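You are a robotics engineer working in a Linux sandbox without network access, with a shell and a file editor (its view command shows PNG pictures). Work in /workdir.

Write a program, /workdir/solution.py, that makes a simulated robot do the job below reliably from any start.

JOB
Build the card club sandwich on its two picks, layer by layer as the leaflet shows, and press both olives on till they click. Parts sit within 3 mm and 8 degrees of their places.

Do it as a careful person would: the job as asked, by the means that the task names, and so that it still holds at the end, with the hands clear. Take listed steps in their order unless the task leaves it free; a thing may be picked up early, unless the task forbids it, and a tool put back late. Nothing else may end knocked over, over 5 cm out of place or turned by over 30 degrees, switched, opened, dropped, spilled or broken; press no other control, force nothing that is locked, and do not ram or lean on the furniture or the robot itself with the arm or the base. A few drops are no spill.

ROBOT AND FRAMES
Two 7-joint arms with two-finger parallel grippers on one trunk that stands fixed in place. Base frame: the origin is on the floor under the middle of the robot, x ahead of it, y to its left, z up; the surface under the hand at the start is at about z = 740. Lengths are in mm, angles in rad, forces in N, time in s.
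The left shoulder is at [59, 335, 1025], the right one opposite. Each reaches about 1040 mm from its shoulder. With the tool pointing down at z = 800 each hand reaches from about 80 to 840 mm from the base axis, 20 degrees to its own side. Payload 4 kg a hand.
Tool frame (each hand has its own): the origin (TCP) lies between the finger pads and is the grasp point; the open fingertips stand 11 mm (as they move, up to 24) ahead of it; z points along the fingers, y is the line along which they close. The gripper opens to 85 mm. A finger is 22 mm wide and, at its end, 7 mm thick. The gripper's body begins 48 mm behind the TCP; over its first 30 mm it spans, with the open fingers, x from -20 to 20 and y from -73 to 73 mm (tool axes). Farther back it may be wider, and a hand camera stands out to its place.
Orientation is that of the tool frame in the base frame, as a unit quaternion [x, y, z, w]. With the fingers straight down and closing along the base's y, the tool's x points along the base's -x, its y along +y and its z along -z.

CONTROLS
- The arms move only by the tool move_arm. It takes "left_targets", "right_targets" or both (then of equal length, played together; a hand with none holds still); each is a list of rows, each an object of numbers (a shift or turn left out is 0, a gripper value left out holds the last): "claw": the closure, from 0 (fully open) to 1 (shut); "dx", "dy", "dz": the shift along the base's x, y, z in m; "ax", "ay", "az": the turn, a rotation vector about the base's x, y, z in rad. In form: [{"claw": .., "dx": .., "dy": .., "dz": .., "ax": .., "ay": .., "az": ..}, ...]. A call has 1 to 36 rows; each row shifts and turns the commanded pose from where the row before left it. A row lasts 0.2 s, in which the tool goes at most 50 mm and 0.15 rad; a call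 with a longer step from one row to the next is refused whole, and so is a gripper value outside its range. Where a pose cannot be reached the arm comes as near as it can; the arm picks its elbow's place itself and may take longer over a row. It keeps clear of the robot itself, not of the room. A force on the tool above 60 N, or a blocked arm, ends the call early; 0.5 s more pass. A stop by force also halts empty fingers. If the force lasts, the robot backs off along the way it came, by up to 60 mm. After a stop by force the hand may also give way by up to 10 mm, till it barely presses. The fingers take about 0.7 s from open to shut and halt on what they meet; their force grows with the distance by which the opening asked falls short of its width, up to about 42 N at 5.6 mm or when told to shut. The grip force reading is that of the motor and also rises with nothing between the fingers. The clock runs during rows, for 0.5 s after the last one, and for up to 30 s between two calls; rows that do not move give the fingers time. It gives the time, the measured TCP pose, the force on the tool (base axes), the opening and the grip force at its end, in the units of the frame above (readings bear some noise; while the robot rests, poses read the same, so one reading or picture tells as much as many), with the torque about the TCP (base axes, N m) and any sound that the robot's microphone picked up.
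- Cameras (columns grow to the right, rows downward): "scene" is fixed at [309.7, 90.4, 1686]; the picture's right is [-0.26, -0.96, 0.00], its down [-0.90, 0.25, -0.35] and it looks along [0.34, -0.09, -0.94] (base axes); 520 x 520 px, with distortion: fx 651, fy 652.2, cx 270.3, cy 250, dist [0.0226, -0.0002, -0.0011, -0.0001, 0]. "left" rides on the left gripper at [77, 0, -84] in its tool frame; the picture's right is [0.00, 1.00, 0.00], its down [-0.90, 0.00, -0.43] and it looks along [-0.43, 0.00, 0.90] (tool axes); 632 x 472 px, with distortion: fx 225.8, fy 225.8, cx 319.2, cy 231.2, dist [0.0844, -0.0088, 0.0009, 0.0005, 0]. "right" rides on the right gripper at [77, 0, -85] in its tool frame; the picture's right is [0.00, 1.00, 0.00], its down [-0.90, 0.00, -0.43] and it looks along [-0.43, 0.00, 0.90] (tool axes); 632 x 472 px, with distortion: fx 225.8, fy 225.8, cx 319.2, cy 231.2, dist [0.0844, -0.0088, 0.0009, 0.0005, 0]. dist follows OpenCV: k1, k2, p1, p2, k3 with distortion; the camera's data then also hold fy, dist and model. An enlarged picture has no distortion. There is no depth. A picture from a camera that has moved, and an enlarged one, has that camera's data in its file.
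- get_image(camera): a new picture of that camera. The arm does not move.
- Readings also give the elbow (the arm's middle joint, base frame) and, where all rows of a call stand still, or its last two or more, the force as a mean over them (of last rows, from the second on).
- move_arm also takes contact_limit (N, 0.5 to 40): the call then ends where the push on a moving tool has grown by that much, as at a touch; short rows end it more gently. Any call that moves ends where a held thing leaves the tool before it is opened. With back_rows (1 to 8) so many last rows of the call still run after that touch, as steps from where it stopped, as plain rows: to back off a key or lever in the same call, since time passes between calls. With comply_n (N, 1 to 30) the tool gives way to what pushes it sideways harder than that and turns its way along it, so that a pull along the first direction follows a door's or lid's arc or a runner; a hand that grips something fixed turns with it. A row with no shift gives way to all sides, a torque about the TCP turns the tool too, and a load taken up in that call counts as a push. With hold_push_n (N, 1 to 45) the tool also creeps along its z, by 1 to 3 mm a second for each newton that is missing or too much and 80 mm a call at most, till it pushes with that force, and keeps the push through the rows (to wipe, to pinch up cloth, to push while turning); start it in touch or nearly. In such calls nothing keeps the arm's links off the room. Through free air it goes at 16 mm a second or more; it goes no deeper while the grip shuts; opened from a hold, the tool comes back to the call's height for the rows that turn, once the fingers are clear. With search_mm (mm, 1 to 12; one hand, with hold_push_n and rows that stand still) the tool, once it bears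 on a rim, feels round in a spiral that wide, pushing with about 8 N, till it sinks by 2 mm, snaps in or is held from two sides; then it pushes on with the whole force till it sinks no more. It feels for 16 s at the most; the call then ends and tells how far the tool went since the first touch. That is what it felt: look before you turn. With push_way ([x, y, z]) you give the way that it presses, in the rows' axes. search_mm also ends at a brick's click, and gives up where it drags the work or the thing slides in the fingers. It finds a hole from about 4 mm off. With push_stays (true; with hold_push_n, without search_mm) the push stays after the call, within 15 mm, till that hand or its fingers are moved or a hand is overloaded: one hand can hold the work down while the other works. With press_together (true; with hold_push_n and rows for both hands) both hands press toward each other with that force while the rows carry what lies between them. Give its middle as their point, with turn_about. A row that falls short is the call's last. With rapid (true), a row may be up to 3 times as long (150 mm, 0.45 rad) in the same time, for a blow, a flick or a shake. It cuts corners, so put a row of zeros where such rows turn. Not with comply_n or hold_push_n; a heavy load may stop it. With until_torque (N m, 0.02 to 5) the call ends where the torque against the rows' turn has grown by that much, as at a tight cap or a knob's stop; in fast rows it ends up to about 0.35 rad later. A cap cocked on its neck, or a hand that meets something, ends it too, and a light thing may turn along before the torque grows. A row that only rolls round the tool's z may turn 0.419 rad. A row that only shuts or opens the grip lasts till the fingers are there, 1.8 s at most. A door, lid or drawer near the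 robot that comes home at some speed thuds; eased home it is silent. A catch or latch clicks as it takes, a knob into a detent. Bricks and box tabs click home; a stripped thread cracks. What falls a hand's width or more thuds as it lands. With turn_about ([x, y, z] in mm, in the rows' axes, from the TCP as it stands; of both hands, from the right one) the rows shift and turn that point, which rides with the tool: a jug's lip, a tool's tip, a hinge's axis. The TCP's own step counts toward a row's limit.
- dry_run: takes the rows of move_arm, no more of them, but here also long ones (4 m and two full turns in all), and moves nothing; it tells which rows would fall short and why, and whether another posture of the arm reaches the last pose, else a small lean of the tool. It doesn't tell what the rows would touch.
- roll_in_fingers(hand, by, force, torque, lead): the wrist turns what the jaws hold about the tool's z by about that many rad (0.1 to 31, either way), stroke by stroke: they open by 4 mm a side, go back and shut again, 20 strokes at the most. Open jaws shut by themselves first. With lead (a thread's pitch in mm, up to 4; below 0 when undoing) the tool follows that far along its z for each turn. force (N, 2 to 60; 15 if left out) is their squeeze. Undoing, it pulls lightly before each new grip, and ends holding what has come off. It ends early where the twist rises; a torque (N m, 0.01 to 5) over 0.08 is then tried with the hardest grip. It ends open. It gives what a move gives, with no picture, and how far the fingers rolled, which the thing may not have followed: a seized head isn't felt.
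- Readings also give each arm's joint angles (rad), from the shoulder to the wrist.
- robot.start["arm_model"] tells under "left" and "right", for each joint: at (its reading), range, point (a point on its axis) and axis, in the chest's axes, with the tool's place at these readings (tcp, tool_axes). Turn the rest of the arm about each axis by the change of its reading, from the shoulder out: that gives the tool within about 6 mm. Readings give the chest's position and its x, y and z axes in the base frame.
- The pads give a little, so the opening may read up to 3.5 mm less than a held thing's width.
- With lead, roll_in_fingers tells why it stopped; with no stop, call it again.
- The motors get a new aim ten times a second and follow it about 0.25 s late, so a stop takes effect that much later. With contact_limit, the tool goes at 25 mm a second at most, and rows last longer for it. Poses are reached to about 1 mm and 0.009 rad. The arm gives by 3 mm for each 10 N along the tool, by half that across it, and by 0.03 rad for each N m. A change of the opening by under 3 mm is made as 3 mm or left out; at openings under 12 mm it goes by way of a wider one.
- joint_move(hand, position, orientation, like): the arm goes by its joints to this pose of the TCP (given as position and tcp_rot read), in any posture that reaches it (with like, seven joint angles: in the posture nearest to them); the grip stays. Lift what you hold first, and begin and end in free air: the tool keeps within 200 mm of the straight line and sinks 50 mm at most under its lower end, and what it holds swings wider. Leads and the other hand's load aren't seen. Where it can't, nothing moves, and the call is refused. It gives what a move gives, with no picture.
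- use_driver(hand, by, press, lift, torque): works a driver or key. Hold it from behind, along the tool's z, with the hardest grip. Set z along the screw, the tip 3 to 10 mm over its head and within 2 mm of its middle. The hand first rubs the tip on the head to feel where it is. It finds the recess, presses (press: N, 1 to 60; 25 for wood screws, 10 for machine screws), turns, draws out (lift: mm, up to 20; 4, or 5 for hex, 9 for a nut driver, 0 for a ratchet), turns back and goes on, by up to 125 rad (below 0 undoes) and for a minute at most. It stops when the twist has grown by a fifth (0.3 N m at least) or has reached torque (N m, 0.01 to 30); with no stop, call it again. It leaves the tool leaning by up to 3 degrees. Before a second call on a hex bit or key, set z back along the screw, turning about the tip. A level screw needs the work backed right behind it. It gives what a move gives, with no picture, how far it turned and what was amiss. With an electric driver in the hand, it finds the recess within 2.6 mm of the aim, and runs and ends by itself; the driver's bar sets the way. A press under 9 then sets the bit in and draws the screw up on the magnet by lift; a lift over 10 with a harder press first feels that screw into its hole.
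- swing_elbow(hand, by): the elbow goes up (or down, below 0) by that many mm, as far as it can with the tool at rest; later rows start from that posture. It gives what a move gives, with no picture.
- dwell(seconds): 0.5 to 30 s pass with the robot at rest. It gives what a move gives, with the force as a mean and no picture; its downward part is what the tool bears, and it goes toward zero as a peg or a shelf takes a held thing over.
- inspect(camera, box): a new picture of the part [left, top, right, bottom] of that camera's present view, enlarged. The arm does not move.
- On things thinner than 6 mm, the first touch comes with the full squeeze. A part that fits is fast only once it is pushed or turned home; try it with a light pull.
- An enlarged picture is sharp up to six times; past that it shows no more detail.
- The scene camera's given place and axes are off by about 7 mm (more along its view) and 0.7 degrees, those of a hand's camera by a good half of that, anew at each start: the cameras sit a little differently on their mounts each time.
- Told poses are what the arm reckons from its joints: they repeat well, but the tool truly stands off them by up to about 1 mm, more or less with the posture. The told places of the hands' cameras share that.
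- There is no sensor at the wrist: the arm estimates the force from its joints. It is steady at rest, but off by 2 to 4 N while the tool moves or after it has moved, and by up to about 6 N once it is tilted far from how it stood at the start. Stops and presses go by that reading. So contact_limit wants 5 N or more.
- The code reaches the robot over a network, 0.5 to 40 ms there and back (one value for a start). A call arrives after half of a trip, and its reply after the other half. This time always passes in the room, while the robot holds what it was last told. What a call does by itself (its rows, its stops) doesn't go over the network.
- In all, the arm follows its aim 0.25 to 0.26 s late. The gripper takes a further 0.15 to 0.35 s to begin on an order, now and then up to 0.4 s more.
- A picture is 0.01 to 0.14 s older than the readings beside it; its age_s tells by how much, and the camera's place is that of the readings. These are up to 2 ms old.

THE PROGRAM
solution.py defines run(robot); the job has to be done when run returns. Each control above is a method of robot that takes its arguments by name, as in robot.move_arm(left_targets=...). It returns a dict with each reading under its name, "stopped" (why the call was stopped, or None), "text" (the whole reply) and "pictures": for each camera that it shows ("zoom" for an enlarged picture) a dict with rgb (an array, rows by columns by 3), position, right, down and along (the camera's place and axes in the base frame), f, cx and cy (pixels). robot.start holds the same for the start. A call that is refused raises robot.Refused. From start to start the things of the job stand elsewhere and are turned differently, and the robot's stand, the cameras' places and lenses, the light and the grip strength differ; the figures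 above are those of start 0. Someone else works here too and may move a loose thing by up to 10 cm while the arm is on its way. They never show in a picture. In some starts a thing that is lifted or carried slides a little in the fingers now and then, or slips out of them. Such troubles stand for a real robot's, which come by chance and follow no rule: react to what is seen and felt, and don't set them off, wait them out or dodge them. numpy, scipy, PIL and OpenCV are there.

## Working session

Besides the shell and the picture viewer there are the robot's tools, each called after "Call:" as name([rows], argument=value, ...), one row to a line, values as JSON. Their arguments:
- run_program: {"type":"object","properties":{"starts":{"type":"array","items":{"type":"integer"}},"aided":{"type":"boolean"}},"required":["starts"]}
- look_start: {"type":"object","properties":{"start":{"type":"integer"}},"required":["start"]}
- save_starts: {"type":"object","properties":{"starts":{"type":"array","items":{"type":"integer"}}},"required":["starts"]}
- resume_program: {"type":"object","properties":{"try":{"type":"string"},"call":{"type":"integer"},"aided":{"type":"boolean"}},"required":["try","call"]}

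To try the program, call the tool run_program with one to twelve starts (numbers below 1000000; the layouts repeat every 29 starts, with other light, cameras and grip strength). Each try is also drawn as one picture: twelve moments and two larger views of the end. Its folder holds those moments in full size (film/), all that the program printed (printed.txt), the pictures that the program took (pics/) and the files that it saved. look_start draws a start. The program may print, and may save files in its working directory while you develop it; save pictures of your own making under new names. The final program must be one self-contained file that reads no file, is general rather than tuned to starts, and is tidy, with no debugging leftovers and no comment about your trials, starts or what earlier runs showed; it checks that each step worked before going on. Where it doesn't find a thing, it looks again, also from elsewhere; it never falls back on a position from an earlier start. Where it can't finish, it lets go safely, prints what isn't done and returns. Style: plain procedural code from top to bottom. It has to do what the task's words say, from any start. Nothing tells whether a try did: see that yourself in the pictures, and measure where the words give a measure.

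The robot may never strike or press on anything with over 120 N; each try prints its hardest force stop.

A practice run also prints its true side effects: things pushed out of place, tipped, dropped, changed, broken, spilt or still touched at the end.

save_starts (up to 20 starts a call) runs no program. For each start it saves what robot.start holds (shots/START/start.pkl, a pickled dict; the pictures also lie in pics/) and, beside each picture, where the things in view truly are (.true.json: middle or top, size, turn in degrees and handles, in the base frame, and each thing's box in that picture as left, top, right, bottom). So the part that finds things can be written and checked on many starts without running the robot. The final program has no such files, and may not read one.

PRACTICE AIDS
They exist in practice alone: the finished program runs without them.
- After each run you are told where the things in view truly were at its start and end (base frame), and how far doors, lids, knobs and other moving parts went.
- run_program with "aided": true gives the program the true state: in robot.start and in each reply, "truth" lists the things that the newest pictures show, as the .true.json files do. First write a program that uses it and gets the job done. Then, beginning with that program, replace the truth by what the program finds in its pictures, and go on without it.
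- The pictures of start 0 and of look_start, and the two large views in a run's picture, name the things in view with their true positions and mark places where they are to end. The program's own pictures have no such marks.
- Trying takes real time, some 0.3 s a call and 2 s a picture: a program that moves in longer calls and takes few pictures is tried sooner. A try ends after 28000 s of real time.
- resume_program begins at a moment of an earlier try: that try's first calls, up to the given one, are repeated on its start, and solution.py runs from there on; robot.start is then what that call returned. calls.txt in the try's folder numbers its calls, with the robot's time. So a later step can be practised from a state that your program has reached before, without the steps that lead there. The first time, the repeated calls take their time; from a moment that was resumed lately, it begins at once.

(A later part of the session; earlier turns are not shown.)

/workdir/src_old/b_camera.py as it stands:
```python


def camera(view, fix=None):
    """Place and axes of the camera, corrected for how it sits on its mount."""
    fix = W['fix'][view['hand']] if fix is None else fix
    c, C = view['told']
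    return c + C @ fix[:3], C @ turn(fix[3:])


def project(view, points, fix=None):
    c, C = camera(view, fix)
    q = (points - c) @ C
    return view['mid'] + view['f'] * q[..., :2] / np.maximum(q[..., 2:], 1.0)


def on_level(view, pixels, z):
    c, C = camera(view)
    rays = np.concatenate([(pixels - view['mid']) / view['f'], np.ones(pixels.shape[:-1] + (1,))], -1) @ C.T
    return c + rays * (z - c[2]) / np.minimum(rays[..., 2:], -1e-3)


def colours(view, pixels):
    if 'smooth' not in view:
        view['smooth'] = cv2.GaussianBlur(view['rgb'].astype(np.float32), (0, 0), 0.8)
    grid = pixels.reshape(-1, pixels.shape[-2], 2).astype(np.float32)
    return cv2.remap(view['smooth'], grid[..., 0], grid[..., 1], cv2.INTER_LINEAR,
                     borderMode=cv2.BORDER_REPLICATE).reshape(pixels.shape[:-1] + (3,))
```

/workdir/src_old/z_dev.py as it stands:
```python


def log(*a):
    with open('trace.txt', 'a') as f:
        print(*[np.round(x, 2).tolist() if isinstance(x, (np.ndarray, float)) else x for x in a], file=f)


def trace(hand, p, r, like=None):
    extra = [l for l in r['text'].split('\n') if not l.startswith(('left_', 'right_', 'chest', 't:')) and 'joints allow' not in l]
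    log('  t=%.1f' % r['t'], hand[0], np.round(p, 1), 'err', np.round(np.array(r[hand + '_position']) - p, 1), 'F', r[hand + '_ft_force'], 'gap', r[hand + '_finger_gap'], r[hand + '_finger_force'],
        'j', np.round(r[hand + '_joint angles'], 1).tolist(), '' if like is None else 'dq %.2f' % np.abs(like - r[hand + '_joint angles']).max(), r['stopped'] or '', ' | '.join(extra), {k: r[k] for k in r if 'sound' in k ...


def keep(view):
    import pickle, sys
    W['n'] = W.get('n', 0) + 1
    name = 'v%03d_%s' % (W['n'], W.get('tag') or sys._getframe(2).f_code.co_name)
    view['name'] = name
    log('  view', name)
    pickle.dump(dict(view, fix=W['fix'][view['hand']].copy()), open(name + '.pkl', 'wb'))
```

```bash
cd /workdir && cat src/b_camera.py src/c_see.py
```

```text
# ---------------------------------------------------------------- the hands' cameras

def told_pose(pic):
    axes = np.column_stack([pic['right'], pic['down'], pic['along']])
    return np.array(pic['position'], float), Rot.from_matrix(axes).as_matrix()


def picture(robot, hand, point, radius):
    """An enlarged picture of the ball of that radius round the point."""
    f, cx, cy, height, width = W['lens'][hand]
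    x, y, z = placed(invert(chain(tool(hand), W['mount'][hand])), point) - W['fix'][hand][:3]
    z = max(z, 20.0)
    h = np.clip(f * radius * np.sqrt(x * x + y * y + z * z) / z ** 2, height / 12, height / 2)
    w = h * width / height
    u, v = np.clip(cx + f * x / z, w, width - w), np.clip(cy + f * y / z, h, height - h)
    pic = robot.inspect(camera=hand, box=[int(round(a)) for a in (u - w, v - h, u + w, v + h)])['pictures']['zoom']
    view = dict(hand=hand, rgb=cv2.GaussianBlur(pic['rgb'].astype(np.float32), (0, 0), 0.9), f=pic['f'],
                mid=np.array([pic['cx'], pic['cy']]), told=told_pose(pic), fingers=hand_corners(tool(hand), gap(hand))[:7])
    keep(view, pic)  #DEV
    return view


def camera(view, fix=None):
    """The camera's pose, corrected for how it sits on its mount."""
    fix = W['fix'][view['hand']] if fix is None else fix
    return chain(view['told'], (fix[:3], turn(fix[3:])))


def project(view, points, fix=None):
    c, C = camera(view, fix)
    q = (points - c) @ C
    return view['mid'] + view['f'] * q[..., :2] / np.maximum(q[..., 2:], 1.0)


def colours(view, pixels):
    return cv2.remap(view['rgb'], pixels.astype(np.float32), None, cv2.INTER_LINEAR)


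def flatten(view, plane, half, step=1.0):
    """The picture as it falls on a square of the plane, and that square's points."""
    a = np.arange(-half, half + step / 2, step)
    grid = plane[0] + a[None, :, None] * plane[1][:, 0] + a[:, None, None] * plane[1][:, 1]
    return colours(view, project(view, grid)), grid


def tints(rgb):
    light = np.log(rgb + 4)
    return light[..., ::2] - light[..., 1:2]


def likeness(view, rgb, tint):
    """Near 1 where the colour has that tint, whatever the light."""
    d, size = tints(rgb) - W['felt'][view['hand']] - tint, np.hypot(*tint)
    depth, hue = d @ tint / size, d @ (-tint[1], tint[0]) / size
    return np.exp(-0.5 * (depth / (0.1 + 0.28 * size)) ** 2 - 0.5 * (hue / (0.08 + 0.1 * size)) ** 2).astype(np.float32)


def disc(radius):
    a = np.arange(-int(radius), int(radius) + 1)
    return (np.hypot(a, a[:, None]) <= radius).astype(np.uint8)


def disc_mean(image, radius):
    return cv2.filter2D(image, -1, disc(radius) / disc(radius).sum(), borderType=cv2.BORDER_CONSTANT)


def peaks(score, least, spacing, count):
    """The highest points of a map as (row, column), some way apart."""
    score, found = score.astype(np.float32), []
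    while len(found) < count and score.max() > least:
        found.append(np.unravel_index(score.argmax(), score.shape))
        cv2.circle(score, (int(found[-1][1]), int(found[-1][0])), spacing, float(least), -1)
    return found


def best_match(feature, grid, pattern, size, yaws):
    """The level pose at which pattern(x, y) matches the feature map best."""
    step = np.linalg.norm(grid[0, 1] - grid[0, 0])
    a = step * np.arange(-int(size / step), int(size / step) + 1)
    points = np.dstack(np.meshgrid(a, a))
    best = (-np.inf, None)
    for yaw in yaws:
        kernel = pattern(*np.moveaxis(points @ spin(yaw)[:2, :2], 2, 0)).astype(np.float32)
        score = cv2.filter2D(feature.astype(np.float32), -1, kernel, borderType=cv2.BORDER_CONSTANT)
        if score.max() > best[0]:
            best = score.max(), (grid[np.unravel_index(score.argmax(), score.shape)], spin(yaw))
    return best[1]


def fill_hull(mask, pixels):
    return cv2.fillConvexPoly(mask, cv2.convexHull(np.round(pixels).astype(np.int32)), 1)


def in_sight(view, pixels, solids):
    """Which pixels lie in the picture and behind neither the fingers nor one of the solids."""
    mask = np.pad(np.zeros(np.array(view['rgb'].shape[:2]) - 16, np.uint8), 8, constant_values=1)
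    for solid in list(view['fingers']) + list(solids):
        fill_hull(mask, project(view, solid))
    u, v = np.clip(np.round(pixels).astype(int), 0, np.array(mask.shape[::-1]) - 1).T
    return mask[v, u] == 0


def find_edges(view, pixels, across, reach, change):
    """How far along across the clearest edge lies; change, unless None, tells how the colour has to change there."""
    t = np.arange(-int(reach) - 3, int(reach) + 4)
    profile = colours(view, np.clip(pixels[:, None] + across[:, None] * t[:, None], 0, np.array(view['rgb'].shape[1::-1]) - 1))
    d = (profile[:, 2:] - profile[:, :-2]) / (profile.mean((1, 2)) + 12)[:, None, None]
    grey = d.mean(2, keepdims=True)
    g = np.linalg.norm(2.5 * (d - grey) + 0.6 * grey, axis=2) if change is None else (d * change[:, None]).sum(2)
    crest = (g[:, 1:-1] >= g[:, :-2]) & (g[:, 1:-1] >= g[:, 2:])
    i, rows = np.argmax(g[:, 1:-1] * crest * np.exp(-0.7 * (t[2:-2] / (reach + 1)) ** 2), 1), np.arange(len(g))
    a, b, c = g[rows, i], g[rows, i + 1], g[rows, i + 2]
    return t[i + 2] + np.clip(0.5 * (a - c) / np.minimum(a - 2 * b + c, -1e-6), -1, 1), crest[rows, i] & (b > 0.06)


def refine(view, edges, guess, doubt, reaches, solids=()):
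    """Fits a thing's edges to the picture, from a guess that is in doubt by so much (mm and degrees, on its own axes).

    edges(eye) gives points and tangents in the thing's frame, and the change of colour toward each
    tangent's left. The result holds the pose, the points, which of them were in sight and which of these lie on an edge of the picture.
    """
    doubt = np.array(doubt, float) * np.repeat([1, np.pi / 180], 3)
    pose_at = lambda x: chain(guess, (x[:3] * doubt[:3], turn(x[3:] * doubt[3:])))
    x = np.zeros(6)
    for reach in reaches:
        pose = pose_at(x)
        eye = placed(invert(pose), camera(view)[0])
        points, tangents, change = edges(eye)
        scale = view['f'] / np.linalg.norm(eye)
        pixels = project(view, placed(pose, points))
        along = project(view, placed(pose, points + 0.2 * tangents)) - pixels
        across = along[:, ::-1] * (1, -1) / (np.linalg.norm(along, axis=1, keepdims=True) + 1e-9)
        seen = in_sight(view, pixels, solids)
        offset, found = find_edges(view, pixels, across, reach * scale, change)
        found &= seen
        marks = pixels + across * offset[:, None]
        miss = lambda x: ((project(view, placed(pose_at(x), points)) - marks) * across).sum(1) / scale
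        soft = 0.15 + 0.2 * reach
        for _ in range(3):
            weight = found / (0.45 * (1 + (miss(x) / soft) ** 2) ** (0.25 if _ == 0 else 0.6))
            x = least_squares(lambda x: np.r_[miss(x) * weight, x], x, method='lm', max_nfev=30).x
    hit = found & (np.abs(miss(x)) < max(0.35, 0.7 / scale))
    fit = dict(pose=pose_at(x), points=points, seen=seen, hit=hit, marks=marks, across=across, view=view)
    note(fit, guess)  #DEV
    return fit


def share(fit, which=slice(None), least=12):
    """The share of the points in sight that lie on an edge."""
    return fit['hit'][which].sum() / max(fit['seen'][which].sum(), least)


def silhouette(vertices, eye, count):
    """Points and tangents along the outline of a convex solid as the eye sees it."""
    q = (vertices - eye) @ swing(UP, unit(eye - vertices.mean(0)))
    flat = (1000 * q[:, :2] / q[:, 2:]).astype(np.float32)
    loop = cv2.convexHull(flat, returnPoints=False)[:, 0]
    loop = np.r_[loop, loop[0]]
    length = np.r_[0, np.cumsum(np.linalg.norm(np.diff(flat[loop], axis=0), axis=1))]
    at = np.interp((np.arange(count) + 0.5) / count * length[-1], length, np.arange(len(loop)))
    start, side = vertices[loop[at.astype(int)]], np.diff(vertices[loop], axis=0)[at.astype(int)]
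    return start + side * (at % 1)[:, None], side / np.linalg.norm(side, axis=1, keepdims=True)


# ---------------------------------------------------------------- finding things in a picture

def tray_pattern(x, y):
    inside = np.minimum(TRAY_IN[0] - np.abs(x), TRAY_IN[1] - np.abs(y))
    return np.sign(inside) * (np.abs(inside) < 14)


def tray_edges(eye):
    points, tangents = rectangle(TRAY_IN, 10)
    return points, tangents, np.tile((-1.5, 0, 1.5), (len(points), 1))


def fit_tray(view, guess):
    fit = refine(view, tray_edges, guess, (8, 8, 2, 0.3, 0.3, 2), (6, 3, 1.5))
    if share(fit, least=60) > 0.6:
        W['tray'] = np.r_[fit['pose'][0][:2], FELT], spin(bearing(fit['pose'][1][:, 0]))
    return share(fit, least=60) > 0.6


def see_tray(view):
    """Finds the tray by its bluish felt, and takes the felt's tint as this camera's grey."""
    rgb, grid = flatten(view, (np.array([650.0, 0.0, FELT]), np.eye(3)), 600, 3.0)
    lit = rgb.max(2) > 25
    blue = np.where(lit, np.clip(tints(rgb) @ (-1, 1), -0.7, 0.4), -0.2)
    if not fit_tray(view, best_match(blue, grid, tray_pattern, 370, range(-20, 21, 2))):
        return False
    felt = (np.abs(placed(invert(W['tray']), grid)[..., :2]) < TRAY_IN).all(2) & lit
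    W['felt'][view['hand']] = np.median(tints(rgb)[felt], 0)
    return True


def napkin_pattern(x, y):
    """The light and dark stripes that cross the gingham's border round the bottom toast."""
    stripes = (0.5 - np.floor(x / CELL + 5) % 2) * (np.abs(y) > 3 * CELL) + (0.5 - np.floor(5 - y / CELL) % 2) * (np.abs(x) > 3 * CELL)
    return stripes * (np.maximum(np.abs(x), np.abs(y)) < 5 * CELL)


@functools.cache
def napkin_edges():
    line, place = (a.ravel() for a in np.meshgrid(np.arange(-4, 5), np.add.outer(np.arange(-5, 5), (0.3, 0.7))))
    keep = np.maximum(np.abs(line), np.abs(place)) > 3.2
    line, place, sign = line[keep], place[keep], np.where(line[keep] % 2, 1.0, -1.0)
    points = CELL * np.vstack([np.column_stack([line, place, 0 * line]), np.column_stack([place, -line, 0 * line])])
    return points, np.repeat([[0.0, -1, 0], [-1, 0, 0]], len(line), 0), np.outer(np.r_[sign, sign], (0, 1, 0))


def pick_solids(board):
    return [placed(board, revolve(((W['stack'], 2.5),) + PICK[1:]) + pick(side)) for side in (-1, 1)]


def fit_napkin(view, guess, solids, lean):
    stack = placed(guess, revolve(((0, 35), (W['stack'], 34))))
    return refine(view, lambda eye: napkin_edges(), guess, (4, 4, 4, lean, lean, 3), (3, 2, 1), [stack] + pick_solids(guess) + list(solids))


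def fit_board(view, guess, solids=(), lean=0.01):
    """Fits the napkin's checks and, if they agree, notes where the board stands."""
    fit = fit_napkin(view, guess, solids, lean)
    fit['good'] = share(fit, least=40) > 0.87
    if fit['good']:
        W['board'] = fit['pose'][0], spin(bearing(fit['pose'][1][:, 0]))
    return fit


def checks_seen(view, pose):
    """How many of the napkin's edges show where that pose has them."""
    points, tangents, change = napkin_edges()
    left, right = (colours(view, project(view, placed(pose, points + side * np.cross(UP, tangents)))[None])[0, :, 1] + 10 for side in (1.5, -1.5))
    return np.sum(np.log(left / right) * change[:, 1] > 0.15)


def see_board(view, solids=(), lean=0.01):
    """Looks for the napkin where it was, then all over the tray; its checks repeat, so poses that look alike are compared."""
    rough = fit_napkin(view, W['board'], solids, lean) if 'board' in W else None
    if rough is None or share(rough, least=40) < 0.7:
        rgb, grid = flatten(view, (np.r_[W['tray'][0][:2], NAPKIN], np.eye(3)), 320, 1.6)
        light = np.log(rgb[..., 1] + 10)
        on_tray = (np.abs(placed(invert(W['tray']), grid)[..., :2]) < TRAY_OUT + 15).all(2)
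        feature = np.clip(light - cv2.blur(light, (12, 12)), -0.3, 0.3) * on_tray
        rough = fit_napkin(view, best_match(feature, grid, napkin_pattern, 68, range(0, 360, 4)), solids, lean)
    steps = [CELL * np.array([x, y, 0.0]) for x in range(-4, 5) for y in range(-4, 5)]
    alike = [chain(rough['pose'], (step, spin(yaw))) for step in steps for yaw in range(0, 360, 90)]
    return fit_board(view, max(alike, key=lambda pose: checks_seen(view, pose)), solids, lean)


def pick_edges(side, eye):
    points, tangents = silhouette(revolve(PICK) + pick(side), eye, 160)
    bare = points[:, 2] > W['stack'] + 1
    return points[bare], tangents[bare], None


def layer_edges(name, eye):
    """The outline, at the lower face where the side shows, and then the rims of the holes."""
    half = LAYERS[name]['thick'] / 2
    rim = RING * LAYERS[name]['radii'][:, None]
    tangents = np.roll(rim, -1, 0) - np.roll(rim, 1, 0)
    side_seen = ((eye - rim) * np.cross(tangents, UP)).sum(1) > 0
    rim[:, 2] = np.where(side_seen, -half, half)
    holes = np.vstack([3 * RING[::4] + pick(side) + UP * half for side in (-1, 1)])
    tangents = np.vstack([tangents] + 2 * [np.cross(UP, RING[::4])])
    return np.vstack([rim, holes]), tangents, None


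def spot_layer(view, name, near, half):
    """Likely poses in the plane of near: a patch of the layer's tint with two dark holes."""
    lift = near[1][:, 2] * LAYERS[name]['thick'] / 2
    rgb, grid = flatten(view, shifted(near, lift), half + 30)
    patch = disc_mean(likeness(view, rgb, LAYERS[name]['tint']), 23)
    dark = disc_mean(cv2.morphologyEx(np.log(rgb.max(2) + 10), cv2.MORPH_BLACKHAT, disc(5)), 2.3)
    yaws = np.arange(-90, 90, 4)
    look = lambda d: cv2.warpAffine(dark, np.column_stack([np.eye(2), d[:2]]), dark.shape)
    pairs = np.array([np.minimum(look(PICK_APART * heading(a)), look(-PICK_APART * heading(a))) for a in yaws])
    score = patch ** 2 * np.sqrt(np.maximum(pairs.max(0), 0)) * (patch > 0.3)
    return [(grid[at] - lift, near[1] @ spin(yaws[pairs[:, at[0], at[1]].argmax()])) for at in peaks(score, 0.06, 8 if half < 40 else 30, 3)]


def see_layer(view, name, near, half, solids=()):
    """The layer's pose if it shows within half of near, perhaps tipped."""
    best = (0.5, None)
    for tip in [np.zeros(3)] + [heading(a) * 0.35 for a in range(0, 360, 90)]:
        for guess in spot_layer(view, name, (near[0], near[1] @ turn(tip)), half)[:2]:
            fit = refine(view, lambda eye: layer_edges(name, eye), guess, (8, 8, 8, 10, 10, 10), (4, 3, 2, 1, 0.7), solids)
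            quality = min(share(fit, slice(len(RING)), 40), 0.2 + share(fit, slice(len(RING), None), 20))
            log('    layer', name, round(quality, 2), round(share(fit, slice(len(RING)), 40), 2), round(share(fit, slice(len(RING), None), 20), 2))  #DEV
            if quality > best[0]:
                best = quality, fit['pose']
            if best[0] > 0.72:
                return best[1]
    return best[1]


def olive_edges(eye):
    points, tangents = silhouette(revolve(OLIVE, 2), eye, 72)
    cap, round_cap = silhouette(revolve(CAP), eye, 24)
    shows = (eye[2] > 12) | (cap[:, 2] > 12.3) & (eye[2] > -0.2 * np.linalg.norm(eye))
    return np.vstack([points, cap[shows]]), np.vstack([tangents, round_cap[shows]]), None


def spot_olives(view, near, half):
    """Places on the level of near where a small green patch shows."""
    rgb, grid = flatten(view, (near, np.eye(3)), half + 30)
    green = likeness(view, rgb, OLIVE_TINT)
    return [grid[at] for at in peaks(1.7 * disc_mean(green, 8) - 1.7 * disc_mean(green, 20), 0.4, 14, 5)]


def fit_olive(view, guess, doubt):
    fit = refine(view, olive_edges, guess, doubt, (1.5, 1, 0.6))
    return share(fit, least=45), fit['pose']


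def match_olive(view, near, reach, axes, doubt):
    """How well, and in which pose, an olive shows within reach of near with its cap along one of the axes."""
    facing = swing(UP, unit(camera(view)[0] - near[0]))
    rgb, grid = flatten(view, (near[0], facing), 32, 0.4)
    green, red = likeness(view, rgb, OLIVE_TINT), likeness(view, rgb, CAP_TINT)
    best, close = (-np.inf, None, None), np.linalg.norm(grid - near[0], axis=2) < reach
    for axis in axes:
        R = swing(near[1][:, 2], axis) @ near[1]
        flesh, cap = (fill_hull(np.zeros((81, 81), np.uint8), (revolve(part, 6) @ R.T @ facing)[:, :2] / 0.4 + 40).astype(np.float32)
                      for part in (OLIVE, CAP))
        cap = cap if axis @ facing[:, 2] > 0.1 else cap * (1 - flesh)
        score = (cv2.filter2D(green - 0.3, -1, flesh * (1 - cap)) + 2 * cv2.filter2D(red - 0.15, -1, cap) + 1e4) * close - 1e4
        if score.max() > best[0]:
            best = score.max(), grid[np.unravel_index(score.argmax(), score.shape)], R
    quality, pose = fit_olive(view, refine(view, olive_edges, best[1:], doubt, (2.5,))['pose'], doubt)
    log('    olive', round(best[0]), round(quality, 2))  #DEV
    return quality * (best[0] > 150), pose


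def see_loose_olive(view, near):
    """The pose of an olive that lies or stands close to near, set down on what is under it."""
    quality, (p, R) = match_olive(view, near, 10, [heading(a) for a in range(0, 360, 15)] + [UP], (4, 4, 4, 8, 8, 1))
    if quality < 0.62:
        return None
    stands, ray = R[2, 2] > 0.7, p - camera(view)[0]
    level = UP if stands else heading(bearing(R[:, 2]))
    drop = ground(p) + (12 if stands else 9) - p[2]
    if abs(drop) < 4 + 0.02 * np.linalg.norm(ray) and level @ R[:, 2] > 0.96:
        return p + ray * drop / ray[2], swing(R[:, 2], level) @ R
    return p, R


def see_held_olive(view, near):
    """The pose of the olive between the fingers, where it may have slid and turned."""
    best = fit_olive(view, near, (1.5, 1.5, 1.5, 5, 5, 1))
    if best[0] < 0.85:
        axes = [near[1] @ orient(yaw, tilt)[:, 2] for tilt in range(10, 180, 16) for yaw in range(0, 360, 20)]
        quality, pose = match_olive(view, near, 8, axes, (2, 2, 2, 12, 12, 1))
        best = (quality, pose) if quality > best[0] + 0.07 else best
    return best[1] if best[0] > 0.55 else None


def see_loose(view, name, near):
    """The pose of a part that rests close to near, or None."""
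    pose = see_loose_olive(view, near) if name in OLIVES else see_layer(view, name, near, 25)
    return pose if pose and pose[0][2] > ground(pose[0]) - 1 else None


def see_threaded(view, name, pose):
    """Whether the part shows in that pose on the picks."""
    for reach in (1.2, 3):
        if name in OLIVES:
            fit = refine(view, olive_edges, pose, (1, 1, 1, 4, 4, 1), (reach, 1, 0.6))
            quality = share(fit, least=45)
        else:
            fit = refine(view, lambda eye: layer_edges(name, eye), pose, (1, 1, 1, 1.5, 1.5, 1.5), (reach, 1, 1), pick_solids(W['board']))
            face = flatten(view, shifted(pose, pose[1][:, 2] * height(name) / 2), 17)[0]
            quality = share(fit, slice(len(RING)), 40) * (likeness(view, face, LAYERS[name]['tint']).mean() > 0.3)
        log('    threaded', name, round(quality, 2), fit['pose'][0] - pose[0], apart(fit['pose'][1], pose[1]))  #DEV
        if quality > 0.6 and np.linalg.norm(fit['pose'][0] - pose[0]) < 3 and apart(fit['pose'][1], pose[1]) < (15 if name in OLIVES else 6):
            return True
    return False
```

```bash
cd /workdir && cat src/d_plan.py src/z_dev.py
```

```text
# ---------------------------------------------------------------- planning

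def ground(points):
    """The height of table, tray, board or stack under the points."""
    beyond = (np.abs(placed(invert(W['tray']), points)[..., :2]) - TRAY_OUT).max(-1)
    b = placed(invert(W['board']), points)[..., :2]
    return np.select([np.linalg.norm(b, axis=-1) < 35, (np.abs(b) < BOARD).all(-1), beyond > 0, beyond > -6],
                     [NAPKIN + W['stack'], NAPKIN, TABLE, RIM], FELT)


def headroom(pose, opening):
    """How far the hand may sink: its fingers to the ground, its camera and wrist to well above the tray."""
    corners = hand_corners(pose, opening)
    return min(np.min(corners[..., 2] - ground(corners)), corners[7:, :, 2].min() - NAPKIN - 8)


def clutter(name, near, radius=220):
    """Points on all that stands about near, but for the named part."""
    tray, board = W['tray'], W['board']
    solids = [placed(tray, rectangle(TRAY_OUT - inset, 4)[0]) + UP * (RIM - FELT) for inset in (0, 6)]
    solids += [placed(board, rectangle(BOARD, 5)[0]), placed(board, revolve(((W['stack'] - 4, 33), (W['stack'] - 4, 20))))]
    shaft = revolve([(z, 2.5) for z in np.arange(PICK_TOP, W['stack'], -5)], 24)
    solids += [placed(board, shaft + pick(side)) for side in (-1, 1)]
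    solids += [placed(board, body(OLIVES[0]) + pick(side) + UP * OLIVE_REST) for side in W['topped']]
    solids += [revolve(((0, 18), (0, 9)), 6) + np.r_[p[:2], PEDESTAL] for p in W['pedestals'].values()]
    solids += [placed(pose, body(other)) for other, pose in W['parts'].items() if other != name]
    behind = max([0.0] + [W['parts'][o][0][0] + 18 - leaflet_x(TABLE) for o in OLIVES if o in W['parts']])
    solids += [np.array([(leaflet_x(z) + behind, near[1] + y, z) for z in TABLE + np.arange(0, 260, 13) for y in range(-150, 151, 15)])]
    points = np.vstack(solids)
    return points[np.linalg.norm((points - near)[:, :2], axis=1) < radius]


def crowding(pose, opening, points):
    """A cost that grows as the hand comes close to the points."""
    mid, half = hand_boxes(opening)
    room = np.max(np.abs(placed(invert(pose), points)[:, None] - mid) - half, axis=2).min()
    return 6 * max(3 - room, 0) + 100 * (room < 0.3)


def effort(hand, poses, start):
    """A cost for going from the posture start through the poses, and the last posture."""
    cost = 0.0
    for pose in poses:
        q = posture(hand, pose)
        if q is None:
            return np.inf, None
        cost += np.abs(q - start).max() + 0.1 * max(np.linalg.norm(arm_span(hand, pose)) - 700, 0)
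        start = q
    return cost, start


def free_pick(hand):
    """The farther pick is topped first, so that its olive is not in the way."""
    return max((side for side in (-1, 1) if side not in W['topped']),
               key=lambda side: np.linalg.norm(placed(W['board'], pick(side)) - shoulder(hand)))


def seats(hand, name):
    """The poses, in the board's frame, in which the part may come to rest."""
    if name in OLIVES:
        return [(pick(free_pick(hand)) + UP * OLIVE_REST, spin(a)) for a in range(0, 360, 15)]
    return [(UP * (W['stack'] + height(name) / 2), spin(a)) for a in (0, 180)]


def over_seat(name, seat, grip, above):
    """The tool's pose with the part's underside that far above the picks' tips."""
    return chain(chain(W['board'], (np.r_[seat[0][:2], PICK_TOP + above + height(name) / 2], seat[1])), grip)


def release_pose(seat, grip, width):
    """The tool's pose with the part as near to its seat as the fingers allow, and how far off that is."""
    pose = chain(chain(W['board'], seat), grip)
    lift = max(2.0, 1 - headroom(pose, width))
    return shifted(pose, UP * lift), lift


def outlook(hand, hover):
    """A pose near hover from which the camera sees the napkin past what the fingers hold."""
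    lean = np.arctan2(hover[1][2, 0], -hover[1][2, 2])
    pose = aloft(hand, (hover[0], hover[1] @ turn([0, np.clip(lean, -0.5, 0.5) - lean, 0])))
    eye, ray = chain(pose, W['mount'][hand])[0], pose[1] @ (-0.26, 0, 0.97)
    return within_reach(hand, shifted(pose, W['board'][0] - eye - ray * (W['board'][0][2] - eye[2]) / ray[2]))


def choose_seat(hand, name, grip, width, start, points):
    """The cheapest seat for a part held with that grip (the tool's pose in the part's frame), and its cost."""
    best = (np.inf, None)
    if name in OLIVES and abs(grip[1][2, 1]) > 0.3:
        return best
    for seat in seats(hand, name):
        hover = over_seat(name, seat, grip, 10)
        cost, q = effort(hand, [hover], start)
        if cost >= best[0]:
            continue
        down, lift = release_pose(seat, grip, width)
        if lift < (6 if name in OLIVES else 14):
            cost += effort(hand, [down, aloft(hand, hover), outlook(hand, hover)], q)[0] + crowding(down, width + 8, points)
            cost += 0.5 * lift + 20 * max(down[1][2, 2] + 0.2, 0)
            best = (cost, seat) if cost < best[0] else best
    return best


def grasp_axes(name, R):
    """Tool axes that suit the part, each with a cost."""
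    if name in LAYERS:
        return [(abs(tilt) * (0.7 if tilt < 0 else 0.9), R @ orient(hold, tilt))
                for hold in LAYERS[name]['holds'] for tilt in (0, -8, 8, -16, 16, -24, -32, -40)]
    found = []
    for yaw in range(0, 360, 15):
        for tilt in (0, -15, 15, -30, -45):
            for roll in (0, -14, 14):
                Q = orient(bearing(R[:, 2]) + yaw, tilt, roll)
                askew = abs(Q[:, 1] @ R[:, 2])
                found.append((0.05 * abs(tilt) + 0.5 * abs(roll) + (0 if askew < 0.1 else 12 if askew > 0.95 else 35), Q))
    return found


def grasps(name):
    """Ways to take the part, the cheapest first, as (cost, tool pose, the part's width between the pads)."""
    p, R = W['parts'][name]
    surface, found = body(name) @ R.T, []
    for cost, Q in grasp_axes(name, R):
        width = np.ptp(surface @ Q[:, 1])
        cost += 25 * sum(apart(Q, old) < 25 for old in W['failed'])
        for aside in (0.0, -5.0, 5.0):
            depth = 9.0 if name in OLIVES else height(name) / 2 + 2.5
            pose = p - Q @ (aside, 0, tip_z(width) - depth), Q
            back = max(0.8 - min(headroom(pose, width), headroom(pose, width + 10)), 0) / max(-Q[2, 2], 0.3)
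            bite = min(depth - back, 11 - abs(aside)) - 1 if name in OLIVES else depth - back + height(name) / 2
            if bite > 2:
                found.append((cost + 0.4 * abs(aside) + 6 * max(5.5 - bite, 0), shifted(pose, -back * Q[:, 2]), width))
    return sorted(found, key=lambda grasp: grasp[0])


def before_grasp(hand, pose):
    return within_reach(hand, shifted(pose, -32 * pose[1][:, 2]))


def stands_at(hand, pose):
    return np.linalg.norm(tool(hand)[0] - pose[0]) < 14 and apart(tool(hand)[1], pose[1]) < 14


def choose_grasp(name):
    """The best way to take the part, if it can be one from which it goes straight onto the picks."""
    part = W['parts'][name]
    here, there = clutter(name, part[0]), clutter(name, W['board'][0])
    best = (np.inf, None)
    for base, pose, width in grasps(name):
        if base > best[0]:
            break
        for hand in SIDE:
            look = before_grasp(hand, pose)
            cost, q = effort(hand, [aloft(hand, look), look, pose], joints(hand))
            cost += base + 0.02 * np.linalg.norm(part[0] - shoulder(hand)) - 12 + 8 * (not stands_at(hand, look))
            if cost >= best[0]:
                continue
            tight, opening = min((max(crowding(at, width + play, here) for at in (pose, look)) + extra, min(width + play, 85))
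                                 for play, extra in ((13, 0), (7, 5)))
            if cost + tight < best[0]:
                cost += tight + min(choose_seat(hand, name, chain(invert(part), pose), width, q, there)[0], 60)
                best = (cost, dict(hand=hand, pose=pose, width=width, opening=opening)) if cost < best[0] else best
    log('  grasp', name, best[0], *([best[1]['hand'], best[1]['pose'], best[1]['width']] if best[1] else []))  #DEV
    return best[1]


def choose_spot(hand, name, grip, axes):
    """The tool's pose for laying the part on a free spot of the tray, an olive with its cap toward the arm."""
    points = clutter(name, W['tray'][0], 400)
    best = (np.inf, None)
    for spot in placed(W['tray'], np.array([(x, y, 0.0) for x in range(-90, 91, 20) for y in range(-280, 281, 20)])):
        room = np.linalg.norm((points - spot)[:, :2], axis=1).min()
        base = max(60 - room, 0) + 0.05 * np.linalg.norm(spot - shoulder(hand))
        if ground(spot) > FELT or room < np.abs(body(name)).max() + 8 or base >= best[0]:
            continue
        for yaw in range(0, 360, 20):
            R = spin(yaw) @ axes @ grip[1].T
            pose = chain((spot + UP * (0.5 - (body(name) @ R[2]).min()), R), grip)
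            pose = shifted(pose, UP * max(0.5 - headroom(pose, gap(hand)), 0))
            cost = base - 12 * (name in OLIVES) * (R[:, 2] @ heading(bearing(shoulder(hand) - spot)) - 1)
            if cost < best[0]:
                cost += effort(hand, [aloft(hand, pose), pose], joints(hand))[0] + crowding(pose, gap(hand) + 10, points)
                best = (cost, pose) if cost < best[0] else best
    return best[1]


def choose_press(name, cap):
    """The hand, and its axes, for pressing on the cap with shut fingertips, as upright as it can."""
    points, best = clutter(name, cap), (np.inf, None)
    for hand in SIDE:
        for tilt in range(0, -41, -5):
            for yaw in range(0, 360, 20):
                R = orient(yaw, tilt)
                pose = cap - R[:, 2] * tip_z(0), R
                cost = -tilt + 8 * (hand not in W['busy']) + effort(hand, [shifted(pose, UP * 12), pose], joints(hand))[0]
                if cost < best[0]:
                    cost += crowding(shifted(pose, UP * 2), 0, points)
                    best = (cost, (hand, R)) if cost < best[0] else best
    return best[1]


import sys, pickle


def fmt(x):
    if isinstance(x, tuple) and len(x) == 2 and isinstance(x[1], np.ndarray) and x[1].shape == (3, 3):
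        return '%s yaw %.1f z %s' % (np.round(x[0], 1).tolist(), bearing(x[1][:, 0]), np.round(x[1][:, 2], 2).tolist())
    return np.round(x, 2).tolist() if isinstance(x, (np.ndarray, float)) else x


def log(*a):
    if W.get('echo'):
        print(*map(fmt, a))
    else:
        with open('trace.txt', 'a') as f:
            print(*map(fmt, a), file=f)


def trace(hand, p, r, like=None):
    extra = [l for l in r['text'].split('\n') if not l.startswith(('left_', 'right_', 'chest', 't:')) and 'joints allow' not in l]
    log('  t=%.1f' % r['t'], sys._getframe(1).f_code.co_name, hand[0], np.round(p, 1), 'err', np.round(np.array(r[hand + '_position']) - p, 1), 'F', r[hand + '_ft_force'], 'gap', r[hand + '_finger_gap'], r[hand + '_finger_force'],
        '' if like is None else 'j %s dq %.2f' % (np.round(r[hand + '_joint angles'], 1).tolist(), np.abs(like - r[hand + '_joint angles']).max()), 'STOP ' + str(r['stopped']) if r['stopped'] else '', ' | '.join(extra))


def keep(view, pic):
    W['n'] = W.get('n', 0) + 1
    name = 'v%03d_%s' % (W['n'], sys._getframe(2).f_code.co_name)
    view['name'] = name
    log('  view', name)
    state = {k: W[k] for k in W if k != 'reading'}
    state['reading'] = {k: v for k, v in W['reading'].items() if k not in ('pictures', 'arm_model', 'truth')}
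    pickle.dump(dict(view, rgb=cv2.imencode('.png', pic['rgb'])[1], W=state), open(name + '.pkl', 'wb'))


def note(fit, guess):
    view = fit['view']
    im = view.setdefault('overlay', (255 * (view['rgb'] / 255) ** 0.8).astype(np.uint8))
    px = project(view, placed(fit['pose'], fit['points']))
    for q, s, h in zip(px, fit['seen'], fit['hit']):
        if s:
            cv2.circle(im, tuple(int(a) for a in np.round(q * 16)), 24, (0, 255, 255) if h else (255, 0, 255), -1, cv2.LINE_AA, 4)
    if not W.get('echo'):
        cv2.imwrite(view['name'] + '.jpg', im[..., ::-1])
    log('    fit', sys._getframe(2).f_code.co_name, sys._getframe(3).f_code.co_name, fit['pose'], 'moved', fit['pose'][0] - guess[0], 'hit', int(fit['hit'].sum()), '/', int(fit['seen'].sum()))
```

```bash
cd /workdir && cat src/e_job.py
```

```text
# ---------------------------------------------------------------- looking round

def begin(robot):
    W.update(reading=robot.start, busy=set(), mount={}, fix={}, lens={}, felt={}, parts={}, pedestals={},
             tray=(np.array([640.0, 0.0, FELT]), np.eye(3)), stack=BASE_THICK, topped=[], failed=[], asked=85.0, clicked=False)
    for hand in SIDE:
        pic = robot.start['pictures'][hand]
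        W['mount'][hand] = chain(invert(tool(hand)), told_pose(pic))
        W['fix'][hand] = np.zeros(6)
        W['lens'][hand] = (pic['f'], pic['cx'], pic['cy']) + pic['rgb'].shape[:2]


def overlook(robot, hand, point, z=1010.0):
    """Takes the camera to look straight down near the point."""
    return travel(robot, hand, within_reach(hand, (np.array([np.clip(point[0] - 110, 430, 620), point[1], z]), orient(180, -25))))


def calibrate(robot, hand, first):
    """Finds how the camera sits on its mount from views of the napkin from several sides."""
    fits = [first]
    for lean, way, yaw in ((20, 0, 70), (20, 0, 180), (40, 55, 180), (40, -55, 180), (20, 0, 290)):
        middle = W['board'][0]
        out = bearing(middle - shoulder(hand))
        R = turn(-heading(out + way + 90) * np.radians(lean)) @ orient(out + yaw * SIDE[hand])
        if travel(robot, hand, aloft(hand, (middle - R[:, 2] * (125 + lean), R))):
            fits.append(see_board(picture(robot, hand, middle, 80), lean=1.0))
    fits = [fit for fit in fits if fit['good']]

    def misses(x):
        off = [((project(f['view'], placed((x[6:9], spin(x[9])), f['points']), x[:6]) - f['marks']) * f['across']).sum(1)[f['hit']]
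               for f in fits]
        return np.concatenate(off + [x[:3] / 4, x[3:6] / 0.007])

    start = np.r_[np.zeros(6), W['board'][0], bearing(W['board'][1][:, 0])]
    result = least_squares(misses, start, x_scale=np.repeat([1, 0.005, 1], [3, 3, 4]))
    log('calibrated', hand, len(fits), result.x[:3], np.degrees(result.x[3:6]), result.x[6:], result.fun.std())  #DEV
    if len(fits) < 5 or result.fun.std() > 1.2:
        return False
    W['fix'][hand], W['board'] = result.x[:6], (result.x[6:9], spin(result.x[9]))
    return True


def get_bearings(robot, hand):
    """Finds tray and board with this hand's camera and calibrates it."""
    for y in (0.0, -40.0, 150.0, -150.0):
        middle = np.array([660.0, y - 40 + 60 * SIDE[hand], FELT])
        if not overlook(robot, hand, middle, 1050.0):
            continue
        view = picture(robot, hand, middle, 1000)
        if see_tray(view) and see_board(view, lean=1.0)['good']:
            fit = see_board(picture(robot, hand, W['board'][0], 80), lean=1.0)
            if fit['good'] and calibrate(robot, hand, fit):
                return True
    return False


def likely_poses(view, name, point):
    """Where the part seems to be: about the point on the table, or caught on the stack."""
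    levels = [(np.r_[point[:2], PEDESTAL], 250)]
    if W['failed']:
        levels += [(W['board'][0] + UP * z, 50) for z in np.arange(PICK_TOP + 3, W['stack'], -18).tolist() + [W['stack'] + 3]]
    if name in LAYERS:
        return [pose for p, half in levels for pose in spot_layer(view, name, (p, np.eye(3)), half)]
    on_picks = [placed(W['board'], pick(side) + UP * OLIVE_REST) for side in (-1, 1) if W['failed']]
    return [(p, np.eye(3)) for p in on_picks + [p for near, half in levels for p in spot_olives(view, near, half)]]


def is_other_olive(name, point):
    others = [pose[0] for other, pose in W['parts'].items() if other in OLIVES and other != name]
    others += [placed(W['board'], pick(side) + UP * OLIVE_REST) for side in W['topped']]
    return name in OLIVES and any(np.linalg.norm(point - p) < 13 for p in others)


def survey(robot, point, names):
    """Looks down on the point and notes the tray, the board and those of the named parts that show."""
    hand = 'left' if point[1] > -30 else 'right'
    if not overlook(robot, hand, point):
        return
    view = picture(robot, hand, np.r_[point[:2], FELT], 200)
    if not fit_tray(view, W['tray']):
        see_tray(picture(robot, hand, point, 1000))
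    see_board(view)
    for name in names:
        for near in likely_poses(view, name, point):
            if near[0][0] > W['tray'][0][0] + TRAY_OUT[0] + 80 or is_other_olive(name, near[0]):
                continue
            pose = see_loose(picture(robot, hand, near[0], 45), name, near)
            if pose and not is_other_olive(name, pose[0]):
                W['parts'][name] = pose
                log('found', name, pose)  #DEV
                break


def find(robot, names, first=()):
    """Looks from above, place after place, till the named parts are all known."""
    around = [(0, 170), (0, -170), (0, 0), (-170, -150), (-170, 150), (-40, -400), (-40, 400), (60, -100), (60, 100)]
    for point in list(first) + list(placed(W['tray'], np.array([(x, y, 0.0) for x, y in around]))):
        missing = [name for name in names if name not in W['parts']]
        if missing:
            survey(robot, point, missing)
    return all(name in W['parts'] for name in names)


def find_board(robot, hand):
    """Looks for the board from above, with the hand that is at work."""
    for dy in (0, 120, -120):
        point = W['board'][0] + (0, dy, 0)
        if overlook(robot, hand, point) and see_board(picture(robot, hand, point, 200))['good']:
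            return True
    return False


# ---------------------------------------------------------------- handling the parts

def holding(hand):
    return gap(hand) > W['asked'] + 2.5


def let_go(robot, hand):
    claw(robot, hand, gap(hand) + 9)
    rise(robot, hand)


def lose(name, point):
    """Forgets where the part is, but for the place to look first."""
    W['parts'].pop(name, None)
    W['last seen'] = point


def take(robot, name):
    """Takes the part after a close look; gives the hand and its pose in the part's frame, or None."""
    plan = choose_grasp(name)
    for _ in range(4):
        if plan is None:
            break
        hand, near = plan['hand'], W['parts'][name]
        rise(robot, hand)
        claw(robot, hand, plan['opening'])
        if not travel(robot, hand, before_grasp(hand, plan['pose'])):
            W['failed'].append(plan['pose'][1])
            break
        pose = see_loose(picture(robot, hand, near[0], 28 if name in OLIVES else 55), name, near)
        if pose is None:
            break
        W['parts'][name] = pose
        plan = choose_grasp(name)
        if plan is None or plan['hand'] != hand or not stands_at(hand, before_grasp(hand, plan['pose'])):
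            continue
        if abs(gap(hand) - plan['opening']) > 3:
            claw(robot, hand, plan['opening'])
        move(robot, hand, shifted(plan['pose'], -18 * plan['pose'][1][:, 2]), 8, contact_limit=8)
        move(robot, hand, plan['pose'], 5, contact_limit=8)
        if np.linalg.norm(tool(hand)[0] - plan['pose'][0]) < 3:
            W['asked'] = 0.0 if name in OLIVES else plan['width'] - 6
            claw(robot, hand, W['asked'])
            if holding(hand) and gap(hand) < plan['width'] + 5:
                p, R = tool(hand)
                return hand, chain(invert(shifted(pose, R[:, 1] * (R[:, 1] @ (p - pose[0])))), (p, R))
            claw(robot, hand, plan['opening'])
        W['failed'].append(plan['pose'][1])
        move(robot, hand, before_grasp(hand, plan['pose']))
        break
    lose(name, W['parts'][name][0])
    return None


def measure_grip(robot, hand, name, grip):
    """The grip as the camera shows it, or None, and the picture."""
    near = chain(tool(hand), invert(grip))
    view = picture(robot, hand, near[0], 25 if name in OLIVES else 58)
    pose = see_held_olive(view, near) if name in OLIVES else see_layer(view, name, near, 20)
    log('  held', name, *([chain(invert(tool(hand)), pose), 'change', (pose[0] - near[0]) @ tool(hand)[1], apart(pose[1], near[1])] if pose else ['NOT SEEN']))  #DEV
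    return pose and chain(invert(pose), tool(hand)), view


def held_solid(hand, name, grip):
    return placed(chain(tool(hand), invert(grip)), body(name) * 1.05)


def board_stayed(view, hand, name, grip, seat):
    """Corrects the board's place from just above the picks; False if it is no longer there."""
    solids = [held_solid(hand, name, grip)]
    if name in OLIVES:
        fit = refine(view, lambda eye: pick_edges(np.sign(seat[0][0]), eye), W['board'], (1, 1, 0.5, 0.01, 0.01, 0.01), (2, 1, 0.6), solids)
        if share(fit, least=20) > 0.6:
            W['board'] = fit['pose'][0], W['board'][1]
    else:
        fit = fit_board(view, W['board'], solids)
    return fit['seen'].sum() < 15 or share(fit) > 0.45


def set_down(robot, hand, name, grip, axes):
    """Lays the part on the tray, to be taken anew."""
    pose = choose_spot(hand, name, grip, axes)
    log('set down', name, pose)  #DEV
    if pose and travel(robot, hand, shifted(pose, UP * 12)):
        move(robot, hand, pose, 3, contact_limit=6)
    elif holding(hand):
        p, R = tool(hand)
        move(robot, hand, (np.r_[p[:2], FELT + 20], R), 4, contact_limit=6)
    W['parts'][name] = chain(tool(hand), invert(grip))
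    let_go(robot, hand)


def slide_on(robot, hand, name, grip, seat):
    """Lowers the part over the tips, sees that it went on straight, and lets it go on its seat."""
    if not (move(robot, hand, over_seat(name, seat, grip, 2.5), 3, contact_limit=6) and
            move(robot, hand, over_seat(name, seat, grip, -6.5), 2, contact_limit=6)):
        return False
    pose = chain(tool(hand), invert(grip))
    if not see_threaded(picture(robot, hand, pose[0], 25 if name in OLIVES else 50), name, pose):
        return False
    move(robot, hand, release_pose(seat, grip, gap(hand))[0], 4, contact_limit=6)
    let_go(robot, hand)
    return True


def thread(robot, name, hand, grip):
    """Carries the held part to the board and threads it on; gives its seat, or None if it is not there."""
    axes, looked = tool(hand)[1], False
    del W['parts'][name]
    rise(robot, hand)
    for _ in range(10):
        if not holding(hand):
            break
        grip = measure_grip(robot, hand, name, grip)[0] or grip
        cost, seat = choose_seat(hand, name, grip, gap(hand), joints(hand), clutter(name, W['board'][0]))
        log('  seat', name, cost, seat)  #DEV
        if cost > 100:
            break
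        board = W['board']
        if not travel(robot, hand, outlook(hand, over_seat(name, seat, grip, 10))):
            continue
        if not see_board(picture(robot, hand, board[0], 85), [held_solid(hand, name, grip)])['good']:
            if not looked and holding(hand):
                looked = find_board(robot, hand)
                continue
        looked = False
        if np.linalg.norm(W['board'][0] - board[0]) > 12 or apart(W['board'][1], board[1]) > 8:
            continue
        hover = over_seat(name, seat, grip, 10)
        if not (move(robot, hand, hover, 10, contact_limit=8) if name in LAYERS else travel(robot, hand, hover)):
            continue
        seen, view = measure_grip(robot, hand, name, grip)
        if seen and board_stayed(view, hand, name, seen, seat):
            grip = seen
            if np.linalg.norm(over_seat(name, seat, grip, 10)[0] - hover[0]) < 8 and slide_on(robot, hand, name, grip, seat):
                return seat
        if holding(hand):
            move(robot, hand, shifted(hover, UP * 8), 5)
    if holding(hand):
        set_down(robot, hand, name, grip, axes)
    else:
        log('LOST', name)  #DEV
        W['failed'].append(-axes)
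        lose(name, tool(hand)[0])
        rise(robot, hand)
    return None


def seat_taken(name):
    """The seat on which the part was last seen, or None."""
    p, R = chain(invert(W['board']), W['parts'][name])
    if name in OLIVES:
        seat = pick(np.sign(p[0])) + UP * OLIVE_REST, R
        return seat if np.linalg.norm((p - seat[0]) * (1, 1, 0.4)) < 5 and R[2, 2] > 0.9 else None
    return next((seat for seat in seats(None, name) if np.linalg.norm(p - seat[0]) < 3.5 and apart(R, seat[1]) < 7), None)


def press(robot, name, side):
    """Presses the olive on that pick with the shut fingertips till it clicks."""
    for limit in (24, 24, 32, 40):
        board = W['board']
        rest = lambda: placed(W['board'], pick(side) + UP * OLIVE_REST)
        plan = choose_press(name, rest() + UP * 12)
        if plan is None:
            return False
        hand, R = plan
        at = lambda above: (rest() + UP * (12 + above) - R[:, 2] * tip_z(0), R)
        rise(robot, hand)
        claw(robot, hand, 0)
        if not travel(robot, hand, outlook(hand, at(35))):
            continue
        if not see_board(picture(robot, hand, board[0], 85))['good']:
            find_board(robot, hand)
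        if np.linalg.norm(W['board'][0] - board[0]) > 12 or tool(hand)[0][2] > 980:
            continue
        if not see_threaded(picture(robot, hand, rest(), 28), name, (rest(), np.eye(3))):
            return False
        if move(robot, hand, at(12), 10, contact_limit=8) and move(robot, hand, at(3), 3, contact_limit=8):
            move(robot, hand, at(-1.3 * limit), 2, contact_limit=limit)
            move(robot, hand, at(limit), 6)
        if W['clicked']:
            return True
    return False


def add_part(robot, name):
    """Gets one layer or olive onto the picks, whatever happens to it on the way."""
    W['failed'], W['last seen'], W['clicked'] = [], W['board'][0], False
    for _ in range(12):
        log('==', name, _)  #DEV
        if not find(robot, [name], [W['last seen']]):
            return False
        seat = seat_taken(name)
        if seat is None:
            held = take(robot, name)
            seat = held and thread(robot, name, *held)
            if seat is None:
                continue
            pose = chain(W['board'], seat)
            done = name in OLIVES or see_threaded(picture(robot, held[0], pose[0], 50), name, pose)
        else:
            done = True
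        lose(name, W['board'][0])
        if done and name in LAYERS:
            W['stack'] += height(name)
            return True
        if done and press(robot, name, np.sign(seat[0][0])):
            W['topped'].append(np.sign(seat[0][0]))
            return True
        W['failed'].append(-np.eye(3))
    return False


def run(robot):
    begin(robot)
    for hand in SIDE:
        park(robot, hand)
    left = list(LAYERS) + list(OLIVES)
    if get_bearings(robot, 'right') and get_bearings(robot, 'left'):
        find(robot, left)
        W['pedestals'] = {name: pose[0] for name, pose in W['parts'].items() if name in LAYERS}
        while left and add_part(robot, left[0]):
            left.pop(0)
    for hand in list(W['busy']):
        park(robot, hand)
    print('Not done: ' + ', '.join(left) if left else 'The sandwich is built and both olives have clicked.')
```

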